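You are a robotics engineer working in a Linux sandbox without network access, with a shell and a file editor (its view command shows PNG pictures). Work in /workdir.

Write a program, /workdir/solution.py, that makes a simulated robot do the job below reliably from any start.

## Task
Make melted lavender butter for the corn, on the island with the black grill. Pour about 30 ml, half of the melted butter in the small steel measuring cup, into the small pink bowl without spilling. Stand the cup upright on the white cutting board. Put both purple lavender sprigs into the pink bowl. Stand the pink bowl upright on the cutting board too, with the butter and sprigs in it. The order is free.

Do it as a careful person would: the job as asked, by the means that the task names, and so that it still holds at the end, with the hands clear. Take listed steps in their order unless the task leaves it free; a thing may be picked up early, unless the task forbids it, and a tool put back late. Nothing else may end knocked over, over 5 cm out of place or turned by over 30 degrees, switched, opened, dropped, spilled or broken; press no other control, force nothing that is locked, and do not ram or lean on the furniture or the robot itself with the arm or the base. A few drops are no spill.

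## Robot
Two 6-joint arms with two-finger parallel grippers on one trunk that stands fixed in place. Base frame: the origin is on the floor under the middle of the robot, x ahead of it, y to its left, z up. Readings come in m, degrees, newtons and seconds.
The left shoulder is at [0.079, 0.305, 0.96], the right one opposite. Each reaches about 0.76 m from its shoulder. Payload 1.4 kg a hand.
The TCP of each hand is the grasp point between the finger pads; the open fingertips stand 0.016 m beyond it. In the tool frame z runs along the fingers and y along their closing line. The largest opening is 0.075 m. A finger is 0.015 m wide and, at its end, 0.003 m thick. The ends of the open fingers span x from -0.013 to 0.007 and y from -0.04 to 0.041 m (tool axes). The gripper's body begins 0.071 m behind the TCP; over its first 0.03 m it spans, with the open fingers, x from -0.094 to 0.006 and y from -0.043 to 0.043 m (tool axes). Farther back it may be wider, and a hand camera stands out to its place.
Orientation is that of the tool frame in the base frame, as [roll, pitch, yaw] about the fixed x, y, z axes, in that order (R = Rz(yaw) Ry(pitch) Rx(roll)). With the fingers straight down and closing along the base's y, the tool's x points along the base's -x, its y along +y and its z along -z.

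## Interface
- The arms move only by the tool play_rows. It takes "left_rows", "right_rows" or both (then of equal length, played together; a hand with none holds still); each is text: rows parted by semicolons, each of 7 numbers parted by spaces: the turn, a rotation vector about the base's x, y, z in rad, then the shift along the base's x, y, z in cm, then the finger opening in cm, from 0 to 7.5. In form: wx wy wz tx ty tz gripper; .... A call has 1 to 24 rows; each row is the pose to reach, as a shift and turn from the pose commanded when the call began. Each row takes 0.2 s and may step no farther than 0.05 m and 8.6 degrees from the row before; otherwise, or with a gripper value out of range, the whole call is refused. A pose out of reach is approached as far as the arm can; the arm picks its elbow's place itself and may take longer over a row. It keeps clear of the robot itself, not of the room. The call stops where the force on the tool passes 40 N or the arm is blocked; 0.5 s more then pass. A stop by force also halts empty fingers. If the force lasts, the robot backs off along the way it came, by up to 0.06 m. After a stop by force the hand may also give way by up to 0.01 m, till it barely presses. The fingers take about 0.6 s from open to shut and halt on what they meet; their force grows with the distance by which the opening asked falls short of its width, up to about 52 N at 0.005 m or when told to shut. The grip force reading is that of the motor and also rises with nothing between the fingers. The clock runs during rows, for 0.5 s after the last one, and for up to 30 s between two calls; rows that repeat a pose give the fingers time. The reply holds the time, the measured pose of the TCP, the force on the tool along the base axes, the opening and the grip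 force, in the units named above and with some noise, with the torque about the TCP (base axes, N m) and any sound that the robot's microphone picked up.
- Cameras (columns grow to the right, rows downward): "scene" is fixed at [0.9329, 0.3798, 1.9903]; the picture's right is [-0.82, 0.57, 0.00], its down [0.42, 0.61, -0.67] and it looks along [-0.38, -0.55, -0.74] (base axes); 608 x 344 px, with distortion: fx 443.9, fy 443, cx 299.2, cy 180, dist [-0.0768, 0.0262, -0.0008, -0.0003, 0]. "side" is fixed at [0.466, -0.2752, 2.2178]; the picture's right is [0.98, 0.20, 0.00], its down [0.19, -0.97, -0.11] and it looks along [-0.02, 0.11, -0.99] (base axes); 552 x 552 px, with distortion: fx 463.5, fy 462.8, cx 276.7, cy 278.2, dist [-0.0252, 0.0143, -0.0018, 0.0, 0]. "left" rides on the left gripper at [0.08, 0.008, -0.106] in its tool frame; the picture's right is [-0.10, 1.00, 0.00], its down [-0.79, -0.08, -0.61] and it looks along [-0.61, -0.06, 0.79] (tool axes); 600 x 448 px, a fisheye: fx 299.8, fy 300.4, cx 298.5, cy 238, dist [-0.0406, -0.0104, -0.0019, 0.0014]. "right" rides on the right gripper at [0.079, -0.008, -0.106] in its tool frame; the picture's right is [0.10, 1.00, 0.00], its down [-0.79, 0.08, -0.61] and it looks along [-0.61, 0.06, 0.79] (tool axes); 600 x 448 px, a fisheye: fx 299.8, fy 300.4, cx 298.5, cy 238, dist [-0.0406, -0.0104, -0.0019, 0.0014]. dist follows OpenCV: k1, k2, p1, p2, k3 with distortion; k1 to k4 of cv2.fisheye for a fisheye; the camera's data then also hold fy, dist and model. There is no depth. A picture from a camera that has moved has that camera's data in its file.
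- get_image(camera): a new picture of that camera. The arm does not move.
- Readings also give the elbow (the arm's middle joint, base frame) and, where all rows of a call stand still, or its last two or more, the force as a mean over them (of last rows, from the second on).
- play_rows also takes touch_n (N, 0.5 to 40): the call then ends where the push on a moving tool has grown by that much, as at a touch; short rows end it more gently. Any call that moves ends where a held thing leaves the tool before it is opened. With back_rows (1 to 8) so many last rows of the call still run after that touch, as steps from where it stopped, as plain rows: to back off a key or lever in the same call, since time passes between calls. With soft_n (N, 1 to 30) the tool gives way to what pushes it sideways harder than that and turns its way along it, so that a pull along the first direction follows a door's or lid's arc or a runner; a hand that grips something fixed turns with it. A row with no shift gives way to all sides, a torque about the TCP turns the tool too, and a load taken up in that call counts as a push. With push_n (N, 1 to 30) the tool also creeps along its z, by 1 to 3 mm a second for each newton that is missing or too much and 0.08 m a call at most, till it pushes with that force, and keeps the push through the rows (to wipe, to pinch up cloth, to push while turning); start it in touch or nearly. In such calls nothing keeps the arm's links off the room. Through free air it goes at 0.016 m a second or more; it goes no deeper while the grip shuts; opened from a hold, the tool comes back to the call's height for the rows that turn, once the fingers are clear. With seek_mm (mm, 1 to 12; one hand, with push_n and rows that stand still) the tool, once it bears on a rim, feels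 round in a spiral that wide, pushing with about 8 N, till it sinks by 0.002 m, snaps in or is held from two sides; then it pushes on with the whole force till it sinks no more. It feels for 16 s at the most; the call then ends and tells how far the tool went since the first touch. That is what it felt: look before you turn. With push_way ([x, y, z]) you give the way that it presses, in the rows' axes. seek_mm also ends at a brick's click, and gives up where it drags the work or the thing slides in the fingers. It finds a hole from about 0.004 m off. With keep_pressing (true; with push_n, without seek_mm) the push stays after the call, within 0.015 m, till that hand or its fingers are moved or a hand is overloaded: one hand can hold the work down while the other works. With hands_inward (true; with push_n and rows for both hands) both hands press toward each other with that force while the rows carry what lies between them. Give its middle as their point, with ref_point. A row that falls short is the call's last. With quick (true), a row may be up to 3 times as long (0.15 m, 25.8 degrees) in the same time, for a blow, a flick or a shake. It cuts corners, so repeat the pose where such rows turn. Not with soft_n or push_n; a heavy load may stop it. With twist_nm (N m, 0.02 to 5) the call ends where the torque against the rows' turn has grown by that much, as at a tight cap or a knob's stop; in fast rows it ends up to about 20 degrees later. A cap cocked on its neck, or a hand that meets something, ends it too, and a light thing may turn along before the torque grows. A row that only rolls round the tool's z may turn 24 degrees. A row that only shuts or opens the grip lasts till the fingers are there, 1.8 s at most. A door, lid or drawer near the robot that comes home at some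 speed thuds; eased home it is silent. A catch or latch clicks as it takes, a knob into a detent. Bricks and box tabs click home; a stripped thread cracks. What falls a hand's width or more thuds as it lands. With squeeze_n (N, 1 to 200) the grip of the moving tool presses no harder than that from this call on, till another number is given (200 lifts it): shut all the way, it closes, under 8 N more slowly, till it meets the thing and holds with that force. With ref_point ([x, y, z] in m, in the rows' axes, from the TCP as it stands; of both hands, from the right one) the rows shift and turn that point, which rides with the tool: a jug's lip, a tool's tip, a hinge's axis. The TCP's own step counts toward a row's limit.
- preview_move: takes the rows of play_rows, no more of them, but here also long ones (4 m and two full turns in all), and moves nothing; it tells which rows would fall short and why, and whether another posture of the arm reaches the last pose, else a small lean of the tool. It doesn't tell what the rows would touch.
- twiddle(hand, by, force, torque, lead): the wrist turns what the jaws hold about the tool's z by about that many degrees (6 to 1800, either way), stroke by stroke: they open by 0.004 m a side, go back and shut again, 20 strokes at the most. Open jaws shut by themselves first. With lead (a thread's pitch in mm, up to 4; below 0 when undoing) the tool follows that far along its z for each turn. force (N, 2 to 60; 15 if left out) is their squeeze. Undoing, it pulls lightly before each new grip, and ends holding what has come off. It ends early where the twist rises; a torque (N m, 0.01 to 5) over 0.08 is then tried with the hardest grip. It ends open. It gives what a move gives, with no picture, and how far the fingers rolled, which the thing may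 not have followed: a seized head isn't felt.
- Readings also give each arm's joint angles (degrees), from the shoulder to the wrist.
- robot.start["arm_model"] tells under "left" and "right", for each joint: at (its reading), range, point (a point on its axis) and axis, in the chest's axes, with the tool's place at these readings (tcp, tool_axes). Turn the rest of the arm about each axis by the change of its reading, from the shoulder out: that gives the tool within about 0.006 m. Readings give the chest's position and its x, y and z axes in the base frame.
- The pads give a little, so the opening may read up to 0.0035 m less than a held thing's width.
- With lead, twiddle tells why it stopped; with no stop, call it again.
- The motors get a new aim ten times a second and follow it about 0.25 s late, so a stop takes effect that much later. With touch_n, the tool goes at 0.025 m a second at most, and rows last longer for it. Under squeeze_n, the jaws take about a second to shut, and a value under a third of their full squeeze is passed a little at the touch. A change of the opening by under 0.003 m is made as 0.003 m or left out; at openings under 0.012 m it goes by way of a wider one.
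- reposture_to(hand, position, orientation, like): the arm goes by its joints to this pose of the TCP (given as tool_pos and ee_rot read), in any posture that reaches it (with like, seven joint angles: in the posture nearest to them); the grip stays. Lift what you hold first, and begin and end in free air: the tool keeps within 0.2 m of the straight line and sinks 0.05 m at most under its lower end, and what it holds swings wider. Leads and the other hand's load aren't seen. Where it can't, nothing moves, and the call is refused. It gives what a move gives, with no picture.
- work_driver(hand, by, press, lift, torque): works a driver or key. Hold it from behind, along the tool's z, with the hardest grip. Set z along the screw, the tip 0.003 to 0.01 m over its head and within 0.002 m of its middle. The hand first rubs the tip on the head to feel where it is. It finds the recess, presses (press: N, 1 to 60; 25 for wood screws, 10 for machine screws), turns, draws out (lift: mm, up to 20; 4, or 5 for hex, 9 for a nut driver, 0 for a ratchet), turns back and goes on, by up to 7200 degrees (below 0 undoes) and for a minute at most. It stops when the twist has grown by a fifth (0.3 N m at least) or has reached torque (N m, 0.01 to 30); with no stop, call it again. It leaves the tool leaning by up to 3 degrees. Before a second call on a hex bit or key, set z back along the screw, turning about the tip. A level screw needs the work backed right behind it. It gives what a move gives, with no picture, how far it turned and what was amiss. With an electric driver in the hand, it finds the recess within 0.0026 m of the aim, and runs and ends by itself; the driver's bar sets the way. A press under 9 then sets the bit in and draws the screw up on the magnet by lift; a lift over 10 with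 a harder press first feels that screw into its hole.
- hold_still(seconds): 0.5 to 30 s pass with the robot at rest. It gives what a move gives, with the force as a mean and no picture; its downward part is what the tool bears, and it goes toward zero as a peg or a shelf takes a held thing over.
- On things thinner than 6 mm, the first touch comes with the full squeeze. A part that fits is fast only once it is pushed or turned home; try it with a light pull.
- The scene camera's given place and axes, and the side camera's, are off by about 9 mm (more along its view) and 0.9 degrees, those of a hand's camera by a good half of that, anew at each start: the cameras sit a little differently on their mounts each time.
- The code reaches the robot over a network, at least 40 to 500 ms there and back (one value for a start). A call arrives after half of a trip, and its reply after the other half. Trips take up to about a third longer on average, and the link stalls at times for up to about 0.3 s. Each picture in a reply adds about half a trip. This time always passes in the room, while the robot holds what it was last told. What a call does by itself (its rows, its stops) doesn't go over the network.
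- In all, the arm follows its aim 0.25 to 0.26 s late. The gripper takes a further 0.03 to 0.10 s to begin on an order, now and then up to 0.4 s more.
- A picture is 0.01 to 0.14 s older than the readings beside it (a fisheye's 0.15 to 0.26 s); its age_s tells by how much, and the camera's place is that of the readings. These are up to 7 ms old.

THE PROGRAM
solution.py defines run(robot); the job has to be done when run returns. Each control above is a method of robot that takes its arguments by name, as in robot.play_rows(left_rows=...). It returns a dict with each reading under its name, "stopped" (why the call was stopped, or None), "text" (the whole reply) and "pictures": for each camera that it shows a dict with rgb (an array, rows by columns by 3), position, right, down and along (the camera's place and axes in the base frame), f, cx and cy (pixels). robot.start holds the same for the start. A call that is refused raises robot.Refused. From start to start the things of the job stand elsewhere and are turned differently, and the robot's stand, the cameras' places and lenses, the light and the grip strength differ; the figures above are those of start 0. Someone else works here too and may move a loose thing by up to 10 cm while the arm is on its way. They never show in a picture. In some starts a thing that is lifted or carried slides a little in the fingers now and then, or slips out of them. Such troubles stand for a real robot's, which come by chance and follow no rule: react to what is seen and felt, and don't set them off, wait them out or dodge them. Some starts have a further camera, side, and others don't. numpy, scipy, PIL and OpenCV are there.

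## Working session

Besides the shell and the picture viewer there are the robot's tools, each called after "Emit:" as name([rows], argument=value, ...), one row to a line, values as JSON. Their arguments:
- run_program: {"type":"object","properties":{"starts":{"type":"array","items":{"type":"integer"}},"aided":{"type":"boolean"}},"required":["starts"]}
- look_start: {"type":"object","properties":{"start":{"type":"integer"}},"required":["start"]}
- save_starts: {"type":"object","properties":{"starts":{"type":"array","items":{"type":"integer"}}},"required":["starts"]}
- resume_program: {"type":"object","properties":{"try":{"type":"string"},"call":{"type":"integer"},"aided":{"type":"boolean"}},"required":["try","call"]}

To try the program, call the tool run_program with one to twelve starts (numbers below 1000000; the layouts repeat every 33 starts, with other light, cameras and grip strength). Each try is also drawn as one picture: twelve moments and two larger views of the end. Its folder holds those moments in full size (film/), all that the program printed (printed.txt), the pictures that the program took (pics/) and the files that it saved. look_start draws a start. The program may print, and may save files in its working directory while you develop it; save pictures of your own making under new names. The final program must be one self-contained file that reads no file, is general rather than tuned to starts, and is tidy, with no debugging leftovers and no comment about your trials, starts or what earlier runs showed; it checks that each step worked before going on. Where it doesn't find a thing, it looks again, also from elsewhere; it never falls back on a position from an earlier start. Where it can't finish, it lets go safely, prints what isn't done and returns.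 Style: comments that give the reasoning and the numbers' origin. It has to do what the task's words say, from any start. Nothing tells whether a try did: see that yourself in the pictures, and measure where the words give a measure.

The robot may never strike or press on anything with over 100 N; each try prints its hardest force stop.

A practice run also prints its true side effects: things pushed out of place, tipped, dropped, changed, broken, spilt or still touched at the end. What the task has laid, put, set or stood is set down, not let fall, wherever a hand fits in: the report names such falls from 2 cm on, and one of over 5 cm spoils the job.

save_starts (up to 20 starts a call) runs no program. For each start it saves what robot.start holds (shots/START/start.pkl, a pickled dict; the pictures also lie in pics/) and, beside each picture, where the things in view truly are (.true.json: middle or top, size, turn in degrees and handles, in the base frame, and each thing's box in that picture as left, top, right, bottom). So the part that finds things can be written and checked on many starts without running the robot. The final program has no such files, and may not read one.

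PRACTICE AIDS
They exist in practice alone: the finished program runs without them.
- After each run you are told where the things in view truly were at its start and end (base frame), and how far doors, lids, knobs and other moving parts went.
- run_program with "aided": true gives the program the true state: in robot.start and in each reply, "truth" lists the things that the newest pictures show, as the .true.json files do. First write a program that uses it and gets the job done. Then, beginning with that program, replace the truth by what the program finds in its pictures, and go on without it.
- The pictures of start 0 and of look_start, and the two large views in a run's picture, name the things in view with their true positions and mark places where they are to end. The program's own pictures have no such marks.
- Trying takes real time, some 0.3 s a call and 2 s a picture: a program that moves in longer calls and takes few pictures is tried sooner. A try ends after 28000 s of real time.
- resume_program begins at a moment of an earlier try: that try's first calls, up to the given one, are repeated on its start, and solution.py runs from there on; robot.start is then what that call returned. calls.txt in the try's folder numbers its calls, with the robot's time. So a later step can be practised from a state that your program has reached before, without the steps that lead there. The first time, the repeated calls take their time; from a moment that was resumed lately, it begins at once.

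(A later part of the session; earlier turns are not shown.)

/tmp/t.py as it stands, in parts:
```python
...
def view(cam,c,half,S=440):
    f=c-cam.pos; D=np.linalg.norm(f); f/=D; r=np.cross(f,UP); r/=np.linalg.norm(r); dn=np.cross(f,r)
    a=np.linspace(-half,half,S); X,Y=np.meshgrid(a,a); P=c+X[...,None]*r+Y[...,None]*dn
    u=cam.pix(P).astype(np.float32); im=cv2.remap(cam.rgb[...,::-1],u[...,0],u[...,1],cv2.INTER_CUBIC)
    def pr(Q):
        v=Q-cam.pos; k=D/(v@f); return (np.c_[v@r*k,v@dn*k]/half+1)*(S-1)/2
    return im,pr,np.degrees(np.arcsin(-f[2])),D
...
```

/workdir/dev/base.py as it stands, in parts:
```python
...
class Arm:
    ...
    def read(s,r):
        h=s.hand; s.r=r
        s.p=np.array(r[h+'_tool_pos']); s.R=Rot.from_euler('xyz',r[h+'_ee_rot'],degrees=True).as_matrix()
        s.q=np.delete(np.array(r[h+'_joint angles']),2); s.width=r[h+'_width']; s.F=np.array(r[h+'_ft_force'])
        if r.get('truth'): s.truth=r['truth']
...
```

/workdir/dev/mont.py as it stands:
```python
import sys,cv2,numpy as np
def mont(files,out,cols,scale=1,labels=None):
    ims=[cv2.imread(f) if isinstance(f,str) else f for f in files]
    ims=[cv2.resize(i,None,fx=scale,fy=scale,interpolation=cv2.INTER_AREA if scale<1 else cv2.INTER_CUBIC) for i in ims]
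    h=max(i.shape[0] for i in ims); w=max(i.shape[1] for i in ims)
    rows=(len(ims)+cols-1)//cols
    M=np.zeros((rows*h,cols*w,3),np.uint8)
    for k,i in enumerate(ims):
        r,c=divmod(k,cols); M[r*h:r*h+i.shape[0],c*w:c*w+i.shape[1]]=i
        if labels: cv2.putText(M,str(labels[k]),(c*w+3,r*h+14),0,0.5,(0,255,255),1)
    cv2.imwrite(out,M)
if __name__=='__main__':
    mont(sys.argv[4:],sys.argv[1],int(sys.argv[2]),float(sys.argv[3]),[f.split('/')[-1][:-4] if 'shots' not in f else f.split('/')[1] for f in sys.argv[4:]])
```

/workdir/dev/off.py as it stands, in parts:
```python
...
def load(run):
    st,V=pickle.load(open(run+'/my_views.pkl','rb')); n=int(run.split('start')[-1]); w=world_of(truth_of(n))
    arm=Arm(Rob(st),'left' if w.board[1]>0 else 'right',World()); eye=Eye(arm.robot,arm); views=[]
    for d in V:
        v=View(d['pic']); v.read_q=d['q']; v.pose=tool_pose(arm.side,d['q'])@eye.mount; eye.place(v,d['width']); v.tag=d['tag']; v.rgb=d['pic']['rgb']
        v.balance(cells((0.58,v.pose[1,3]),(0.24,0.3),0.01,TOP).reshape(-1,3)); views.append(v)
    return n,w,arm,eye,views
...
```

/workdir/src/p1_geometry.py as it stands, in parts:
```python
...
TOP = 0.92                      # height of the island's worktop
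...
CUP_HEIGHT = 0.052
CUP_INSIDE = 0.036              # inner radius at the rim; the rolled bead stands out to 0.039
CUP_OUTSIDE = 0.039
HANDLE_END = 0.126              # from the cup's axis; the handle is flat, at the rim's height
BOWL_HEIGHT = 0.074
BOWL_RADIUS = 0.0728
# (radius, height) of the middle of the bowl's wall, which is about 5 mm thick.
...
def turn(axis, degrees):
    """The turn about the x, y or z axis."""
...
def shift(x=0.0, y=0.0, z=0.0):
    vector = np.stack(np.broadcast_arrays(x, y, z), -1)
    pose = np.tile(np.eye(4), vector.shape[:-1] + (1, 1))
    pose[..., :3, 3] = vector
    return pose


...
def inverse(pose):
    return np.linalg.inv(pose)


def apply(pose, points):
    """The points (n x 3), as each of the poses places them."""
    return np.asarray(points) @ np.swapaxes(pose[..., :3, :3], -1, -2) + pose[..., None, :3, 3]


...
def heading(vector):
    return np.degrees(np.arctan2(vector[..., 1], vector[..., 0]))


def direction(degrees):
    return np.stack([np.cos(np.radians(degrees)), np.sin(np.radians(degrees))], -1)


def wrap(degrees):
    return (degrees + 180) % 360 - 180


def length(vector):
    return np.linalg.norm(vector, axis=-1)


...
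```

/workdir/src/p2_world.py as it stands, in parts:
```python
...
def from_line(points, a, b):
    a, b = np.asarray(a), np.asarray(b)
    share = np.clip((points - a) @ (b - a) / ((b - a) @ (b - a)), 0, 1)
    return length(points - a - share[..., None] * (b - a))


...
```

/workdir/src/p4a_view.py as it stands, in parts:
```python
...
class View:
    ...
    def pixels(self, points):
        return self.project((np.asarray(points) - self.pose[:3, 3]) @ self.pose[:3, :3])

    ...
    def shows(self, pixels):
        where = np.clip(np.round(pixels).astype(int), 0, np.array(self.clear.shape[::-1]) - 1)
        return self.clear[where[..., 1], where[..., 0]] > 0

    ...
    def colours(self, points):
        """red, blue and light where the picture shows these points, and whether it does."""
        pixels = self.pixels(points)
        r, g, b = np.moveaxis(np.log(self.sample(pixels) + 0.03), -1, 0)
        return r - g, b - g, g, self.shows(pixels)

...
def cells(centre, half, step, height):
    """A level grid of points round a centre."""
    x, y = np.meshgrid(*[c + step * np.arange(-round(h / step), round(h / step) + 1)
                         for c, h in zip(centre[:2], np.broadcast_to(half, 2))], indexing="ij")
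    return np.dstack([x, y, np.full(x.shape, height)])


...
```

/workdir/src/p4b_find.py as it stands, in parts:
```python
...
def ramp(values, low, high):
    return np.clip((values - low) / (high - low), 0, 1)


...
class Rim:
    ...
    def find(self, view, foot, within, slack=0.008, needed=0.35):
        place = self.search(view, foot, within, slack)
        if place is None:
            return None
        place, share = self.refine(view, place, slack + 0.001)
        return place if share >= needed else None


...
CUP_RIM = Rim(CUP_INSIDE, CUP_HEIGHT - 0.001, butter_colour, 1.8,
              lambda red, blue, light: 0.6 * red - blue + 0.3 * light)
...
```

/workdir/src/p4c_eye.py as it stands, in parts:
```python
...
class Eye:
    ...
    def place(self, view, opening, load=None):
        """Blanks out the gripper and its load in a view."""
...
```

View /tmp/a.png

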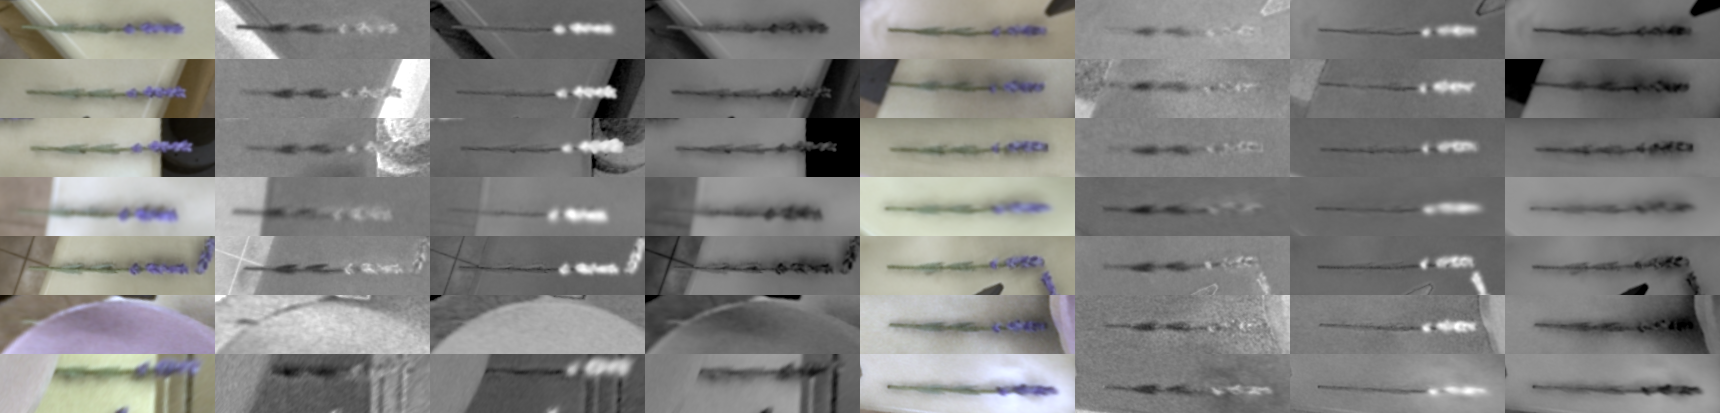

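```bash
cd /workdir && cat >> src/p4b_find.py <<'E'


def find_sprigs(view, near, within, height=TOP):
    """Poses of the sprigs that lie within some distance of a point, with x towards the head.

    The head is bluer (by 0.4) and the leafy middle less red (by 0.08) than what lies on both
    sides of them. Each comes with a rating, which is about 1 in a clear picture.
    """
    step, found = 0.0015, []
    points = cells((0, 0), within + 0.06, step, 0)
    red, blue, light, seen = view.colours(points + [*near[:2], height + 0.004])
    maps = np.dstack([blue, -red, -light, seen]).astype(np.float32)
    middle = (len(points) - 1) / 2
    for yaw in range(0, 360, 5):
        turned = cv2.warpAffine(maps, cv2.getRotationMatrix2D((middle, middle), -yaw, 1),
                                maps.shape[:2])
        # Strips 4.5 mm wide and 40 mm long, less the greater of those 9 mm to each side.
        strips = cv2.blur(turned, (3, 27))
        ridges = strips - np.maximum(np.roll(strips, 6, 1), np.roll(strips, -6, 1))
        head, leaves = np.roll(ridges, -24, 0), np.roll(ridges, 7, 0)
        whole = np.minimum(np.roll(strips[..., 3], -24, 0), np.roll(strips[..., 3], 7, 0))
        rating = (np.sqrt(np.maximum(head[..., 0] / 0.35, 0) * np.maximum(leaves[..., 1] / 0.06, 0))
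                  * ramp(leaves[..., 2], 0.02, 0.1) * (whole > 0.9) * (length(points) < within))
        for peak in points[(rating > 0.25) & (rating == cv2.dilate(rating, np.ones((15, 15))))]:
            found.append((rating[tuple(np.round(peak[:2] / step + middle).astype(int))],
                          shift(*near[:2], height + 0.004) @ turn("z", yaw) @ shift(*peak)))
    return distinct(found)


def distinct(sprigs):
    """The best of each group of (rating, pose) that have their heads in the same place."""
    kept = []
    for rating, pose in sorted(sprigs, key=lambda sprig: -sprig[0]):
        head = apply(pose, [(0.035, 0, 0)])
        if all(from_line(head, *apply(other, [(0.015, 0, 0), (0.055, 0, 0)])) > 0.008
               for _, other in kept):
            kept.append((rating, pose))
    return kept
E
cat > /tmp/v7.py <<'E'
import sys; sys.path.insert(0,'/workdir/dev')
from lib import *
from mont import mont
A=pickle.load(open('/tmp/cal.pkl','rb'))
ims=[]
for n,(w,side,off,mount,views,b,c) in A.items():
    sh=(b-w.bowl[:2,3]) if n!=31 else (c-w.cup[:2,3])
    t0=time.time(); print(n)
    for v in views:
        F=find_sprigs(v,b+[-0.05,0],0.25); o=[]
        for r,p in F:
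            e=min((inverse(shift(*sh)@s)@p for s in w.sprigs),key=lambda e:length(e[:2,3])+0.001*abs(heading(e[:2,0])))
            o.append(f'{r:.2f}:({1000*e[0,3]:.0f},{1000*e[1,3]:.0f},{heading(e[:2,0]):.0f})')
        print('   ',v.tag,*o)
    print(f'{time.time()-t0:.1f}s')
    for v in [v for v in views if v.shows(v.pixels(np.r_[c,TOP+0.05]))][:7]:
        px=v.pixels(np.r_[c,TOP+0.04]); d=length(v.pose[:3,3]-np.r_[c,TOP+0.04]); h=int(0.09/d*300)
        I=np.pad(v.rgb[...,::-1],((200,200),(200,200),(0,0))); x,y=np.round(px).astype(int)+200; ims.append(cv2.resize(I[y-h:y+h,x-h:x+h],(200,200),interpolation=cv2.INTER_CUBIC))
mont(ims,'/tmp/a.png',8,1)
E
python3 /tmp/v7.py
```

```text
0
    survey 0.53:(102,-60,5) 0.50:(-12,0,1) 0.44:(-122,-144,46) 0.42:(-0,-1,-0) 0.30:(-88,-98,56) 0.26:(-106,-121,51)
    survey
    survey
    survey 0.81:(-5,0,1) 0.75:(-3,1,-0)
    survey 0.63:(-6,0,1) 0.61:(-0,-1,-0)
    survey
    survey 0.28:(78,-63,10)
    sprigs 0.86:(-0,1,-0) 0.34:(-106,-122,56) 0.33:(132,-59,5) 0.32:(102,-60,5)
    sprigs 0.76:(-2,1,-0) 0.66:(-5,0,1)
    sprigs 0.86:(-5,0,1) 0.38:(22,1,-0)
16.8s
12
    survey 0.48:(-4,-5,1)
    survey
    survey 0.45:(-134,-192,17) 0.45:(120,242,16) 0.34:(27,249,-9) 0.30:(68,244,6)
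    survey 0.62:(-3,-2,1) 0.46:(-7,4,-3)
    survey 0.70:(-1,5,-3) 0.59:(-4,-3,1)
    survey 0.33:(52,-172,-64)
    survey
    sprigs 0.83:(-3,-2,1) 0.81:(-1,3,-3) 0.41:(47,-163,-59) 0.34:(-86,208,-58)
    sprigs 0.88:(-2,1,2) 0.69:(-3,2,-4) 0.29:(-70,173,-53)
    sprigs 0.96:(-2,4,-3) 0.56:(9,-1,1)
18.2s
16
    survey 0.80:(-1,0,-0) 0.50:(-1,1,-4)
    survey
    survey 0.57:(-8,3,-4) 0.38:(2,240,-85) 0.26:(-0,244,95) 0.26:(5,212,100)
    survey 0.51:(-1,2,-5) 0.35:(-2,2,-4)
    survey 0.78:(-1,-2,-0) 0.55:(-2,1,-4)
    survey 0.67:(-2,2,-0) 0.52:(-4,2,-4)
    survey
    sprigs 0.97:(-1,0,-0)
    sprigs 0.92:(1,0,-0) 0.74:(-2,1,-4) 0.30:(-2,-139,135)
    sprigs 0.85:(2,2,-5)
17.5s
2
    survey 0.56:(-5,-0,1) 0.38:(-127,-64,-134) 0.36:(-157,-93,41) 0.29:(-130,-66,51)
    survey 0.41:(-8,-2,2) 0.33:(-5,-2,1)
    survey 0.68:(0,-1,-4) 0.44:(-153,-89,-144) 0.36:(-136,-75,41)
    survey 0.40:(-158,-92,-139) 0.30:(-130,-65,-134) 0.27:(-148,-81,41)
    survey 0.34:(-156,-91,56) 0.34:(-90,-173,101) 0.25:(-10,1,2)
    survey 0.30:(-152,-86,-139)
    survey 0.52:(-0,1,1) 0.40:(-141,-76,-134)
    sprigs 0.77:(4,5,-4) 0.53:(-3,12,2)
    sprigs 0.71:(-0,1,1) 0.48:(-4,4,2)
    sprigs 0.73:(-9,5,2) 0.71:(-2,6,1) 0.50:(-134,-65,-134) 0.47:(-142,-75,46)
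17.5s
21
    survey 0.55:(-4,4,-4) 0.47:(68,-201,-60) 0.35:(-161,78,1) 0.34:(-107,79,6) 0.27:(13,-1,0)
    survey 0.75:(-4,2,-4)
    survey 0.56:(-4,1,-4) 0.35:(244,228,15) 0.31:(186,-248,66)
    survey 0.69:(-4,3,0) 0.67:(-3,2,-4) 0.25:(-125,79,1)
    survey 0.67:(-1,2,0) 0.66:(-4,2,-4)
    survey 0.48:(66,-199,-65) 0.27:(-163,77,1)
    survey
    sprigs 0.81:(-3,4,-4) 0.74:(-4,2,0)
    sprigs 0.78:(-1,0,0) 0.57:(-9,1,-4) 0.37:(259,158,-5) 0.35:(126,-228,41) 0.31:(230,168,-20)
    sprigs 0.99:(-1,3,0) 0.83:(-3,1,-4)
16.0s
31
    survey 0.60:(-1,1,-4) 0.55:(191,-80,-18) 0.45:(-176,142,132) 0.43:(-2,0,2) 0.41:(-102,41,6) 0.38:(-181,121,-18) 0.34:(-86,267,-78) 0.26:(-47,49,16) 0.25:(-87,275,87)
    survey 0.53:(-1,-1,1) 0.38:(-49,319,82) 0.32:(-40,267,92) 0.31:(-61,211,12) 0.31:(-131,193,72) 0.30:(305,-78,46) 0.27:(286,-143,16) 0.27:(-138,172,-113)
    survey 0.70:(-2,-0,-4) 0.37:(-47,258,82) 0.35:(166,-73,-18) 0.32:(207,-86,-23) 0.30:(-80,43,6) 0.30:(-35,295,67)
    survey 0.74:(-2,-0,-4) 0.42:(-43,266,-78) 0.32:(-46,290,97)
    survey 0.34:(-15,247,52) 0.28:(-45,229,42)
    survey 0.82:(-2,2,2) 0.67:(-2,-0,-4) 0.26:(-68,44,6)
    survey 0.67:(-4,-0,2) 0.66:(-4,-0,-4) 0.30:(-40,275,-93) 0.29:(-40,46,16) 0.28:(-44,286,-113) 0.27:(-46,279,92)
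    sprigs 0.81:(-7,-0,2) 0.63:(-1,1,-4) 0.33:(162,-71,-18) 0.30:(-56,46,6) 0.28:(-40,275,-78)
    sprigs 0.78:(0,2,1) 0.46:(288,-148,-9) 0.41:(9,322,-63) 0.38:(294,-208,-39) 0.37:(-8,262,82) 0.36:(291,-192,11) 0.34:(270,-232,-29) 0.33:(-182,99,32) 0.32:(-17,285,-113) 0.30:(7,293,-103) 0.29:(-13,269,-63) 0.29:(302,-231,-39) 0.28:(2,299,92) 0.27:(176,-79,-13) 0.26:(17,317,-38)
    sprigs 0.80:(-5,1,2) 0.79:(-2,-0,-4) 0.38:(-61,43,6)
20.5s
7
    survey 0.48:(-7,-2,1) 0.38:(-184,-37,6) 0.32:(-156,-31,-169) 0.25:(-55,-5,-169)
    survey 0.53:(-156,-30,-169) 0.46:(-4,-0,1)
    survey 0.38:(275,-147,6) 0.35:(279,-118,-24) 0.29:(-13,-174,90) 0.27:(213,-221,21) 0.25:(-190,-39,-164)
    survey 0.36:(243,-144,-84) 0.29:(-139,-26,-164) 0.28:(-139,-148,-10)
    survey
    survey 0.29:(-58,-99,-80)
    survey 0.71:(-5,0,-0) 0.61:(-1,-2,-4) 0.30:(-173,-35,-169)
    sprigs 0.78:(-4,0,-0) 0.70:(-3,-2,-4) 0.32:(257,-107,-49) 0.27:(-51,-5,-169) 0.25:(-105,-147,50)
    sprigs 0.78:(4,-9,-5) 0.77:(4,3,1) 0.29:(17,92,80)
    sprigs 0.66:(4,4,1) 0.60:(3,-9,-5) 0.35:(-46,1,-169)
16.7s
```

View /tmp/a.png

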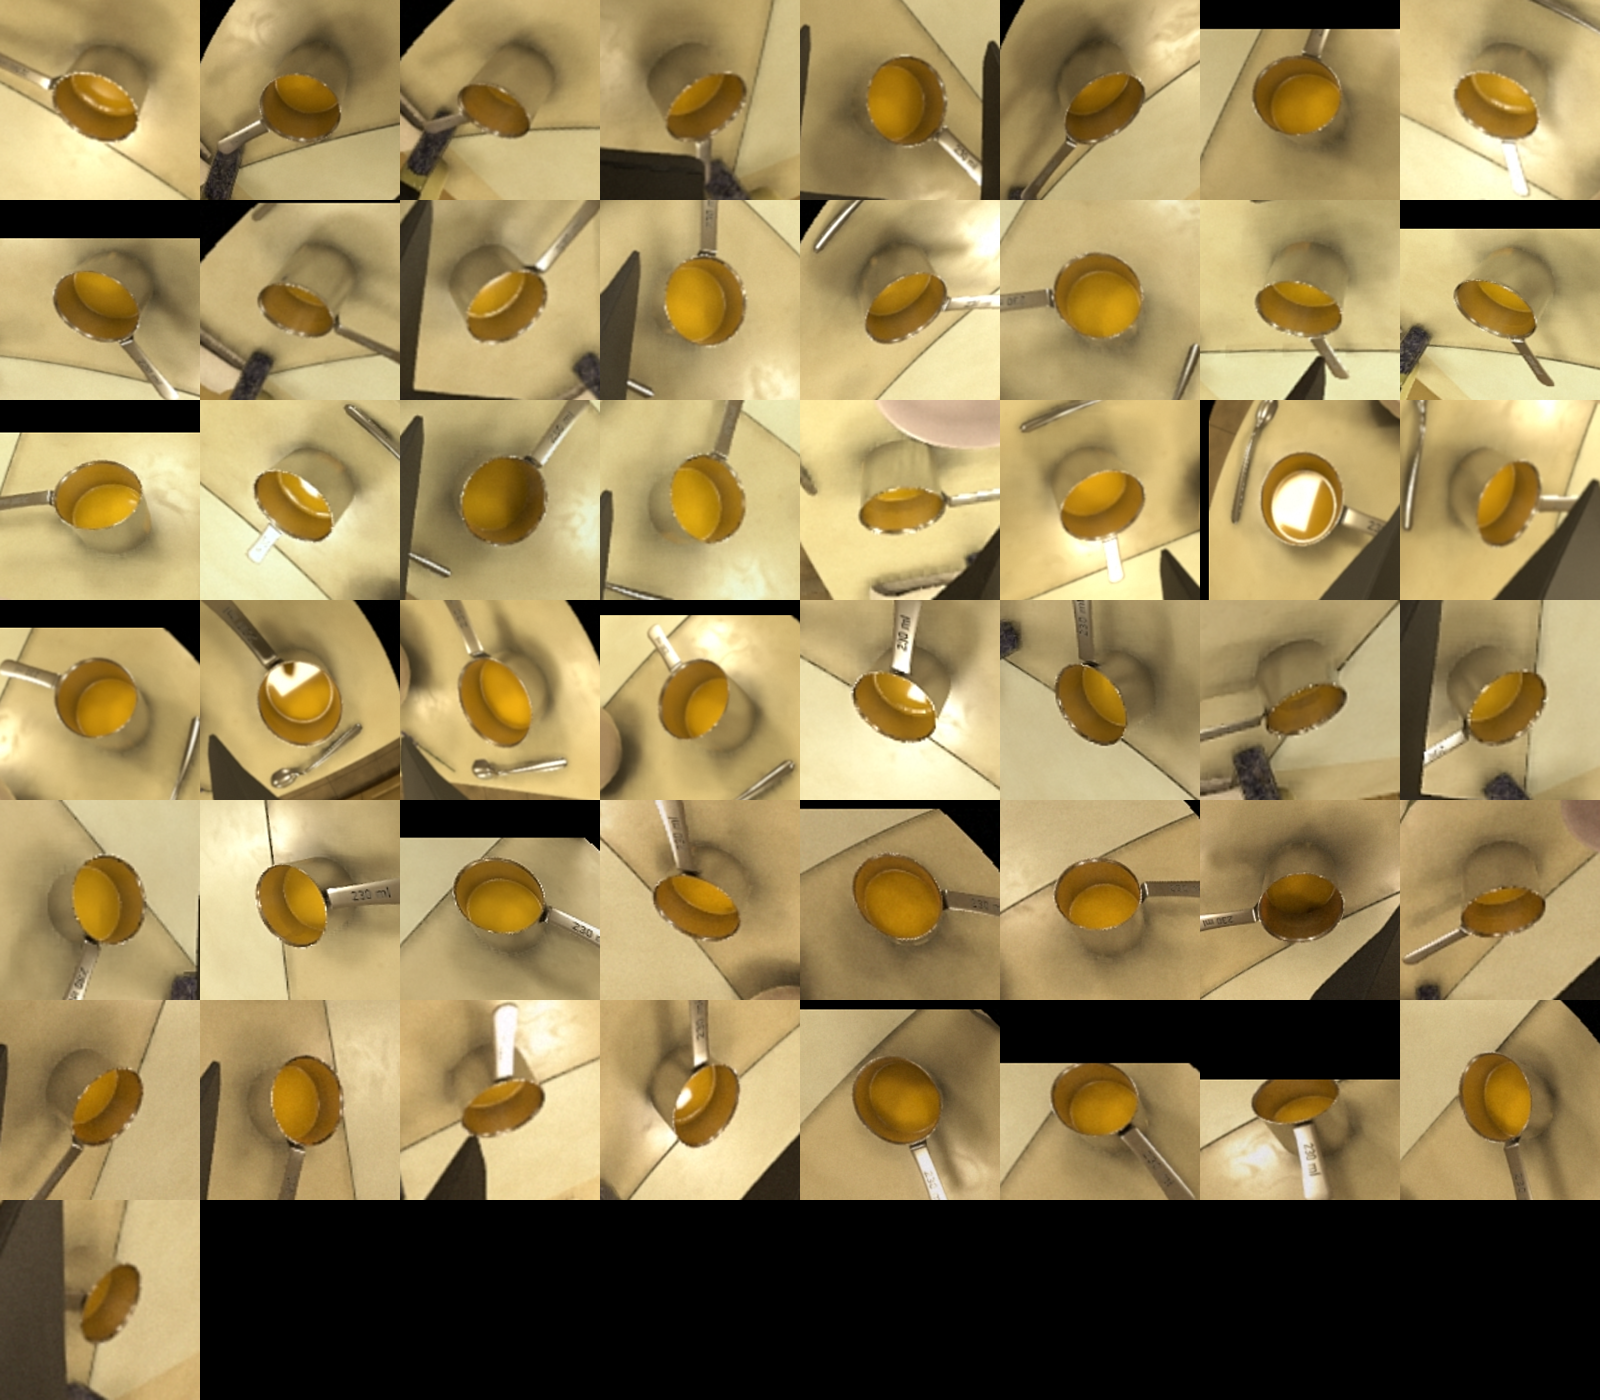

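```bash
cd /workdir && python3 - <<'E'
p='src/p4b_find.py'; s=open(p).read()
a=s.index('def find_sprigs('); b=s.index('def distinct(')
s=s[:a]+'''def find_sprigs(view, near, within, height=TOP):
    """(rating, pose) of each sprig that lies within some distance of a point; x is to its head.

    The head is bluer (by 0.4) and the leafy middle less red (by 0.08) than what lies on both
    sides of them, and neither is brighter than the worktop. A clear picture rates about 0.8.
    """
    step, found = 0.0015, []
    points = cells((0, 0), within + 0.06, step, 0)
    red, blue, light, seen = view.colours(points + [*near[:2], height + 0.004])
    maps = np.dstack([blue, -red, -light, seen]).astype(np.float32)
    middle, inside = (len(points) - 1) / 2, length(points) < within
    for yaw in range(0, 360, 4):
        turning = cv2.getRotationMatrix2D((middle, middle), -yaw, 1)
        # Means over strips of 4.5 x 40 mm, and how they stand out from those 9 mm to each side.
        means = cv2.blur(cv2.warpAffine(maps, turning, maps.shape[:2]), (3, 27))
        ridges = means - np.maximum(np.roll(means, 6, 1), np.roll(means, -6, 1))
        bluer, greener, darker, _ = np.moveaxis(ridges, -1, 0)
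        blue, green, dark, seen = np.moveaxis(means, -1, 0)
        head = np.maximum(bluer / 0.35, 0) * ramp(blue, 0.05, 0.2) * ramp(dark, 0, 0.15)
        head *= ramp(darker, 0.03, 0.15) + (np.roll(dark, 6, 1) + np.roll(dark, -6, 1) > 1.4) * 1.0
        leaves = np.maximum(greener / 0.06, 0) * ramp(darker, 0.02, 0.1) * ramp(green, -0.02, 0.02)
        # The head's middle is 36 mm ahead of the sprig's, that of the leaves 10 mm behind it.
        rating = inside * np.sqrt(np.roll(head * (seen > 0.9), -24, 0)
                                  * np.roll(leaves * (seen > 0.9) * (dark < 1.2), 7, 0))
        peaks = (rating > 0.25) & (rating == cv2.dilate(rating, np.ones((15, 15))))
        found += [(value, shift(*near[:2], height + 0.004) @ turn("z", yaw) @ shift(*place))
                  for value, place in zip(rating[peaks], points[peaks])]
    return distinct(found)


'''+s[b:]
s+='''

def find_handle(sightings):
    """The heading of the cup's handle, from views and the cup's place in each of them.

    Steel may be bright or dark, but the handle has a sharp edge 10 mm to each side.
    """
    yaws, total = np.arange(-180, 180, 2), 0
    out, side, across = np.meshgrid(np.linspace(0.05, 0.11, 13), np.array([-1, 1]),
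                                    np.arange(0.006, 0.0141, 0.001), indexing="ij")
    strip = np.stack([out, side * across, np.full(out.shape, HANDLE_HEIGHT)], -1)
    for view, foot in sightings:
        points = apply(shift(*foot) @ turn("z", yaws), strip.reshape(-1, 3))
        red, blue, light, seen = (a.reshape(-1, *out.shape) for a in view.colours(points))
        steps = sum(weight * np.abs(a[..., 3:] - a[..., :-3])
                    for weight, a in ((1, light), (2, blue), (3, red))).max(-1)
        total = total + (np.minimum(steps.min(-1), 0.4) * seen.all((2, 3))).mean(1)
    rival = total[np.abs(wrap(yaws - yaws[np.argmax(total)])) > 30].max()
    print(f'{total.max()/rival:.1f}',end=' ')
    return yaws[np.argmax(total)] if total.max() > 1.3 * rival else None


def butter_depth(view, foot):
    """How high the butter stands in the cup: where it meets its darker image in the far wall."""
    away = foot[:2] - view.pose[:2, 3]
    outward = np.c_[direction(heading(away) + np.linspace(-40, 40, 21)), np.zeros(21)]
    heights = np.arange(0.004, 0.036, 0.0005)
    radii = np.interp(heights, (0, CUP_HEIGHT), (CUP_FLOOR, CUP_INSIDE))
    points = foot + radii[:, None, None] * outward + heights[:, None, None] * [0, 0, 1]
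    # The near wall hides the far one up to some height.
    to_rim = (foot[2] + CUP_HEIGHT - points[..., 2:]) / (view.pose[2, 3] - points[..., 2:])
    open_to_view = length((points + to_rim * (view.pose[:3, 3] - points) - foot)[..., :2]) < 0.033
    red, blue, light, seen = view.colours(points)
    seen &= open_to_view
    fall = np.median((light[:-4] - light[4:]) * (seen[:-4] & seen[4:]), 1)
    return heights[2 + np.argmax(fall)] if fall.max() > 0.08 else None
'''
open(p,'w').write(s)
p='src/p1_geometry.py'; s=open(p).read()
s=s.replace("CUP_OUTSIDE = 0.039\n","CUP_OUTSIDE = 0.039\nCUP_FLOOR = 0.034               # inner radius at the bottom\nHANDLE_HEIGHT = 0.05\n")
open(p,'w').write(s)
E
cat > /tmp/v7.py <<'E'
import sys; sys.path.insert(0,'/workdir/dev')
from lib import *
from mont import mont
A=pickle.load(open('/tmp/cal.pkl','rb'))
for n,(w,side,off,mount,views,b,c) in A.items():
    sh=(b-w.bowl[:2,3]) if n!=31 else (c-w.cup[:2,3])
    t0=time.time(); print(n,end=' '); good=[];bad=[]
    for v in views:
        F=find_sprigs(v,b+[-0.05,0],0.25); o=[]
        for r,p in F:
            e=min((inverse(shift(*sh)@s)@p for s in w.sprigs),key=lambda e:length(e[:2,3])+0.001*abs(heading(e[:2,0])))
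            (good if length(e[:2,3])<0.025 and abs(heading(e[:2,0]))<10 else bad).append(round(float(r),2))
    print(good,bad,f'{time.time()-t0:.1f}s')
    S=[(v,f) for v in views if (f:=CUP_RIM.find(v,np.r_[c,TOP],0.03,0.003)) is not None]
    y0=heading(w.cup[:2,0])
    print('   handle',[None if (y:=find_handle([s])) is None else round(float(wrap(y-y0))) for s in S],round(float(wrap(find_handle(S)-y0))))
    print('   depth',[None if (d:=butter_depth(*s)) is None else round(1000*float(d),1) for s in S])
E
python3 /tmp/v7.py
```

```text
0 [0.47, 0.3, 0.85, 0.62, 0.36, 0.31, 0.86, 0.63, 0.49, 0.89] [] 23.0s
4.1 4.2 5.6 1.8 4.1 4.1 1.9 1.4 3.9    handle [2, 0, 0, 0, 0, 2, 0, -172] 2
   depth [18.0, 21.0, 19.5, 20.5, 21.5, 21.0, 22.0, 20.5]
12 [0.41, 0.42, 0.37, 0.46, 0.29, 0.83, 0.74, 0.88, 0.72, 0.98, 0.41] [] 27.0s
3.0 4.3 3.8 3.3 3.8 3.1 3.5 5.1    handle [1, -1, -3, -1, -1, 1, 1] -1
   depth [18.5, 22.0, 20.5, 21.0, 22.0, 21.0, None]
16 [0.8, 0.34, 0.33, 0.57, 0.67, 0.29, 0.97, 0.92, 0.62, 0.79] [] 24.5s
1.1 6.0 3.4 3.0 3.9 2.9 3.4 4.5    handle [None, -3, -1, -1, -1, -1, 1] -1
   depth [21.0, 21.0, 21.0, 19.0, None, 21.0, 20.5]
2 [0.6, 0.72, 0.37, 0.83, 0.52, 0.8, 0.47, 0.72, 0.7] [] 24.5s
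4.0 1.0 3.9 4.5 2.0 2.4 4.5 4.1    handle [-1, None, 1, -1, 1, 1, -1] 1
   depth [20.5, 13.5, 21.0, 21.5, 20.0, 20.5, 21.5]
21 [0.48, 0.61, 0.31, 0.68, 0.47, 0.67, 0.46, 0.8, 0.74, 0.78, 0.39, 0.99, 0.63] [] 25.1s
6.0 2.1 1.1 1.2 3.8 3.8 4.4 3.1    handle [-1, 1, None, None, 1, 1, 3] 1
   depth [19.5, 21.5, None, 21.0, 21.0, 21.0, 21.5]
31 [0.57, 0.55, 0.7, 0.82, 0.49, 0.66, 0.52, 0.81, 0.47, 0.79, 0.8, 0.71] [] 26.7s
3.9 2.5 4.0 3.3 4.2 4.1 4.8 4.5    handle [4, 2, 2, 2, 0, 2, 2] 2
   depth [21.0, None, 21.5, 18.0, 20.5, 21.5, 21.5]
7 [0.42, 0.44, 0.71, 0.45, 0.78, 0.57, 0.83, 0.58, 0.67, 0.52] [] 23.5s
5.0 3.5 3.2 5.5 3.2 3.3 2.5 1.5 4.1    handle [1, 1, 1, 3, -1, -1, -55, -9] 1
   depth [20.5, 20.5, None, 21.0, 19.5, 22.0, 20.5, None]
```

```bash
cd /workdir && ls runs/008_start5/*.png runs/009_start5/*.png runs/010_start5/*.png | sed 's/runs\///' | tr '\n' ' '; python3 dev/mont.py /tmp/a.png 4 0.7 runs/009_start5/my_03lift_right.png runs/009_start5/my_1450_right.png runs/009_start5/my_1575_right.png runs/009_start5/my_20above_right.png runs/009_start5/my_40hover_right.png runs/009_start5/my_42shut_right.png runs/009_start5/my_44above_right.png runs/009_start5/my_305over_right.png
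```

```text
008_start5/film.png 008_start5/my_00hover_right.png 008_start5/my_01down_right.png 008_start5/my_02shut_right.png 008_start5/my_03lift_right.png 008_start5/my_04over_right.png 008_start5/my_04over_side.png 008_start5/my_125a_right.png 008_start5/my_125b_right.png 008_start5/my_125b_scene.png 008_start5/my_125b_side.png 008_start5/my_140a_right.png 008_start5/my_140b_right.png 008_start5/my_140b_scene.png 008_start5/my_140b_side.png 008_start5/my_145a_right.png 008_start5/my_145b_right.png 008_start5/my_145b_scene.png 008_start5/my_145b_side.png 008_start5/my_150a_right.png 008_start5/my_150b_right.png 008_start5/my_150b_scene.png 008_start5/my_150b_side.png 008_start5/my_155a_right.png 008_start5/my_155b_right.png 008_start5/my_155b_scene.png 008_start5/my_155b_side.png 008_start5/my_160a_right.png 008_start5/my_160b_right.png 008_start5/my_160b_scene.png 008_start5/my_160b_side.png 008_start5/my_165a_right.png 008_start5/my_165b_right.png 008_start5/my_165b_scene.png 008_start5/my_165b_side.png 008_start5/my_170a_right.png 008_start5/my_170b_right.png 008_start5/my_170b_scene.png 008_start5/my_170b_side.png 008_start5/my_180a_right.png 008_start5/my_180b_right.png 008_start5/my_180b_scene.png 008_start5/my_180b_side.png 008_start5/my_190a_right.png 008_start5/my_190b_right.png 008_start5/my_190b_scene.png 008_start5/my_190b_side.png 008_start5/my_20above_right.png 008_start5/my_21set_right.png 008_start5/my_22open_right.png 009_start5/film.png 009_start5/my_03lift_right.png 009_start5/my_1250_right.png 009_start5/my_1450_right.png 009_start5/my_1570_right.png 009_start5/my_1571_right.png 009_start5/my_1572_right.png 009_start5/my_1573_right.png 009_start5/my_1574_right.png 009_start5/my_1575_right.png 009_start5/my_20above_right.png 009_start5/my_21set0_right.png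 009_start5/my_21set1_right.png 009_start5/my_22open_right.png 009_start5/my_23up_right.png 009_start5/my_300hover_right.png 009_start5/my_301low_right.png 009_start5/my_302touch_right.png 009_start5/my_303shut_right.png 009_start5/my_304lift_right.png 009_start5/my_305over_right.png 009_start5/my_306in_right.png 009_start5/my_307open_right.png 009_start5/my_308up_right.png 009_start5/my_310hover_right.png 009_start5/my_311low_right.png 009_start5/my_312touch_right.png 009_start5/my_313shut_right.png 009_start5/my_314lift_right.png 009_start5/my_315over_right.png 009_start5/my_316in_right.png 009_start5/my_317open_right.png 009_start5/my_318up_right.png 009_start5/my_40hover_right.png 009_start5/my_41down_right.png 009_start5/my_42shut_right.png 009_start5/my_43lift_right.png 009_start5/my_44above_right.png 009_start5/my_45set0_right.png 009_start5/my_45set1_right.png 009_start5/my_46open_right.png 009_start5/my_47up_right.png 010_start5/film.png 010_start5/my_000_right.png 010_start5/my_012_right.png 010_start5/my_024_right.png 010_start5/my_036_right.png 010_start5/my_048_right.png 010_start5/my_060_right.png 010_start5/my_072_right.png 010_start5/my_084_right.png 010_start5/my_096_right.png 010_start5/my_108_right.png 
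```

View /tmp/a.png

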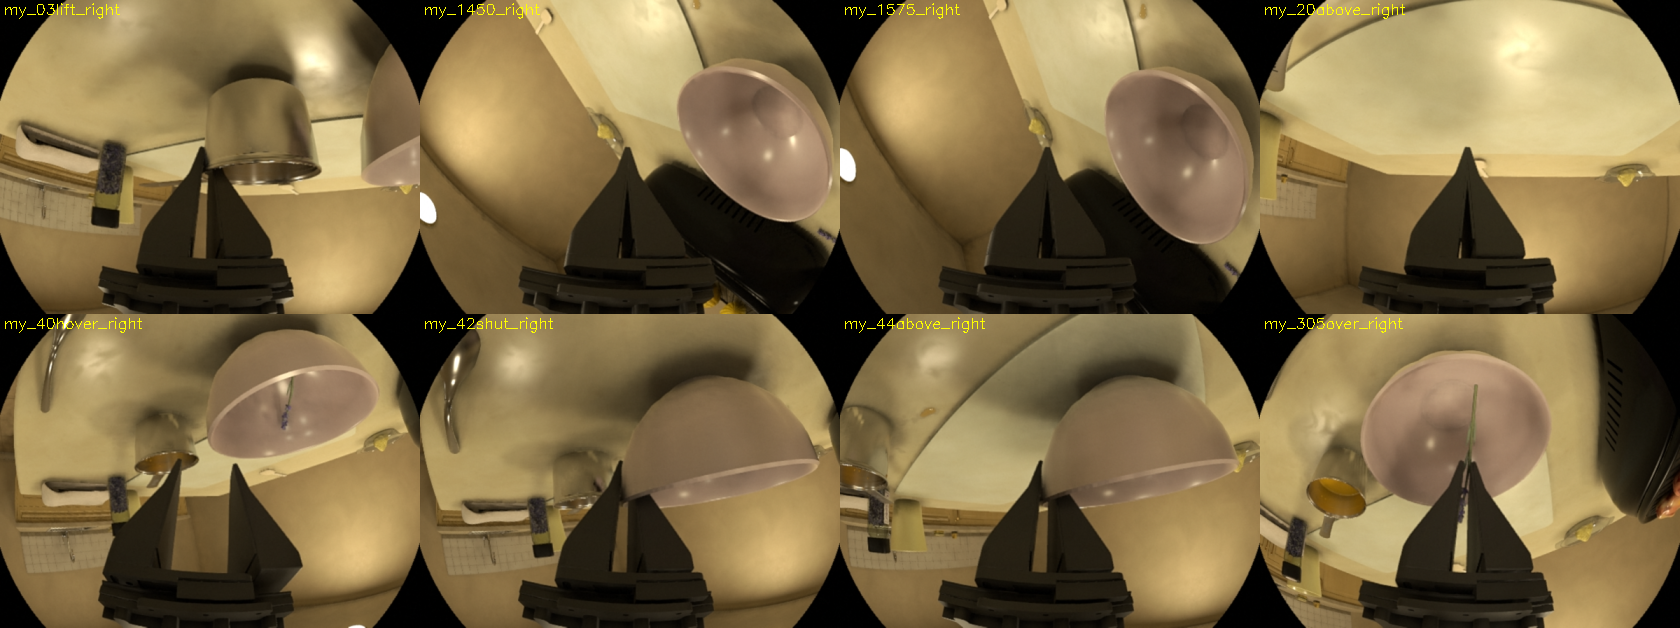

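```bash
cd /workdir && R=runs/008_start5; python3 dev/mont.py /tmp/a.png 4 0.7 $R/my_00hover_right.png $R/my_04over_right.png $R/my_145b_right.png $R/my_150b_right.png $R/my_155b_right.png $R/my_160b_right.png $R/my_170b_right.png $R/my_20above_right.png
```

```text
(no output)
```

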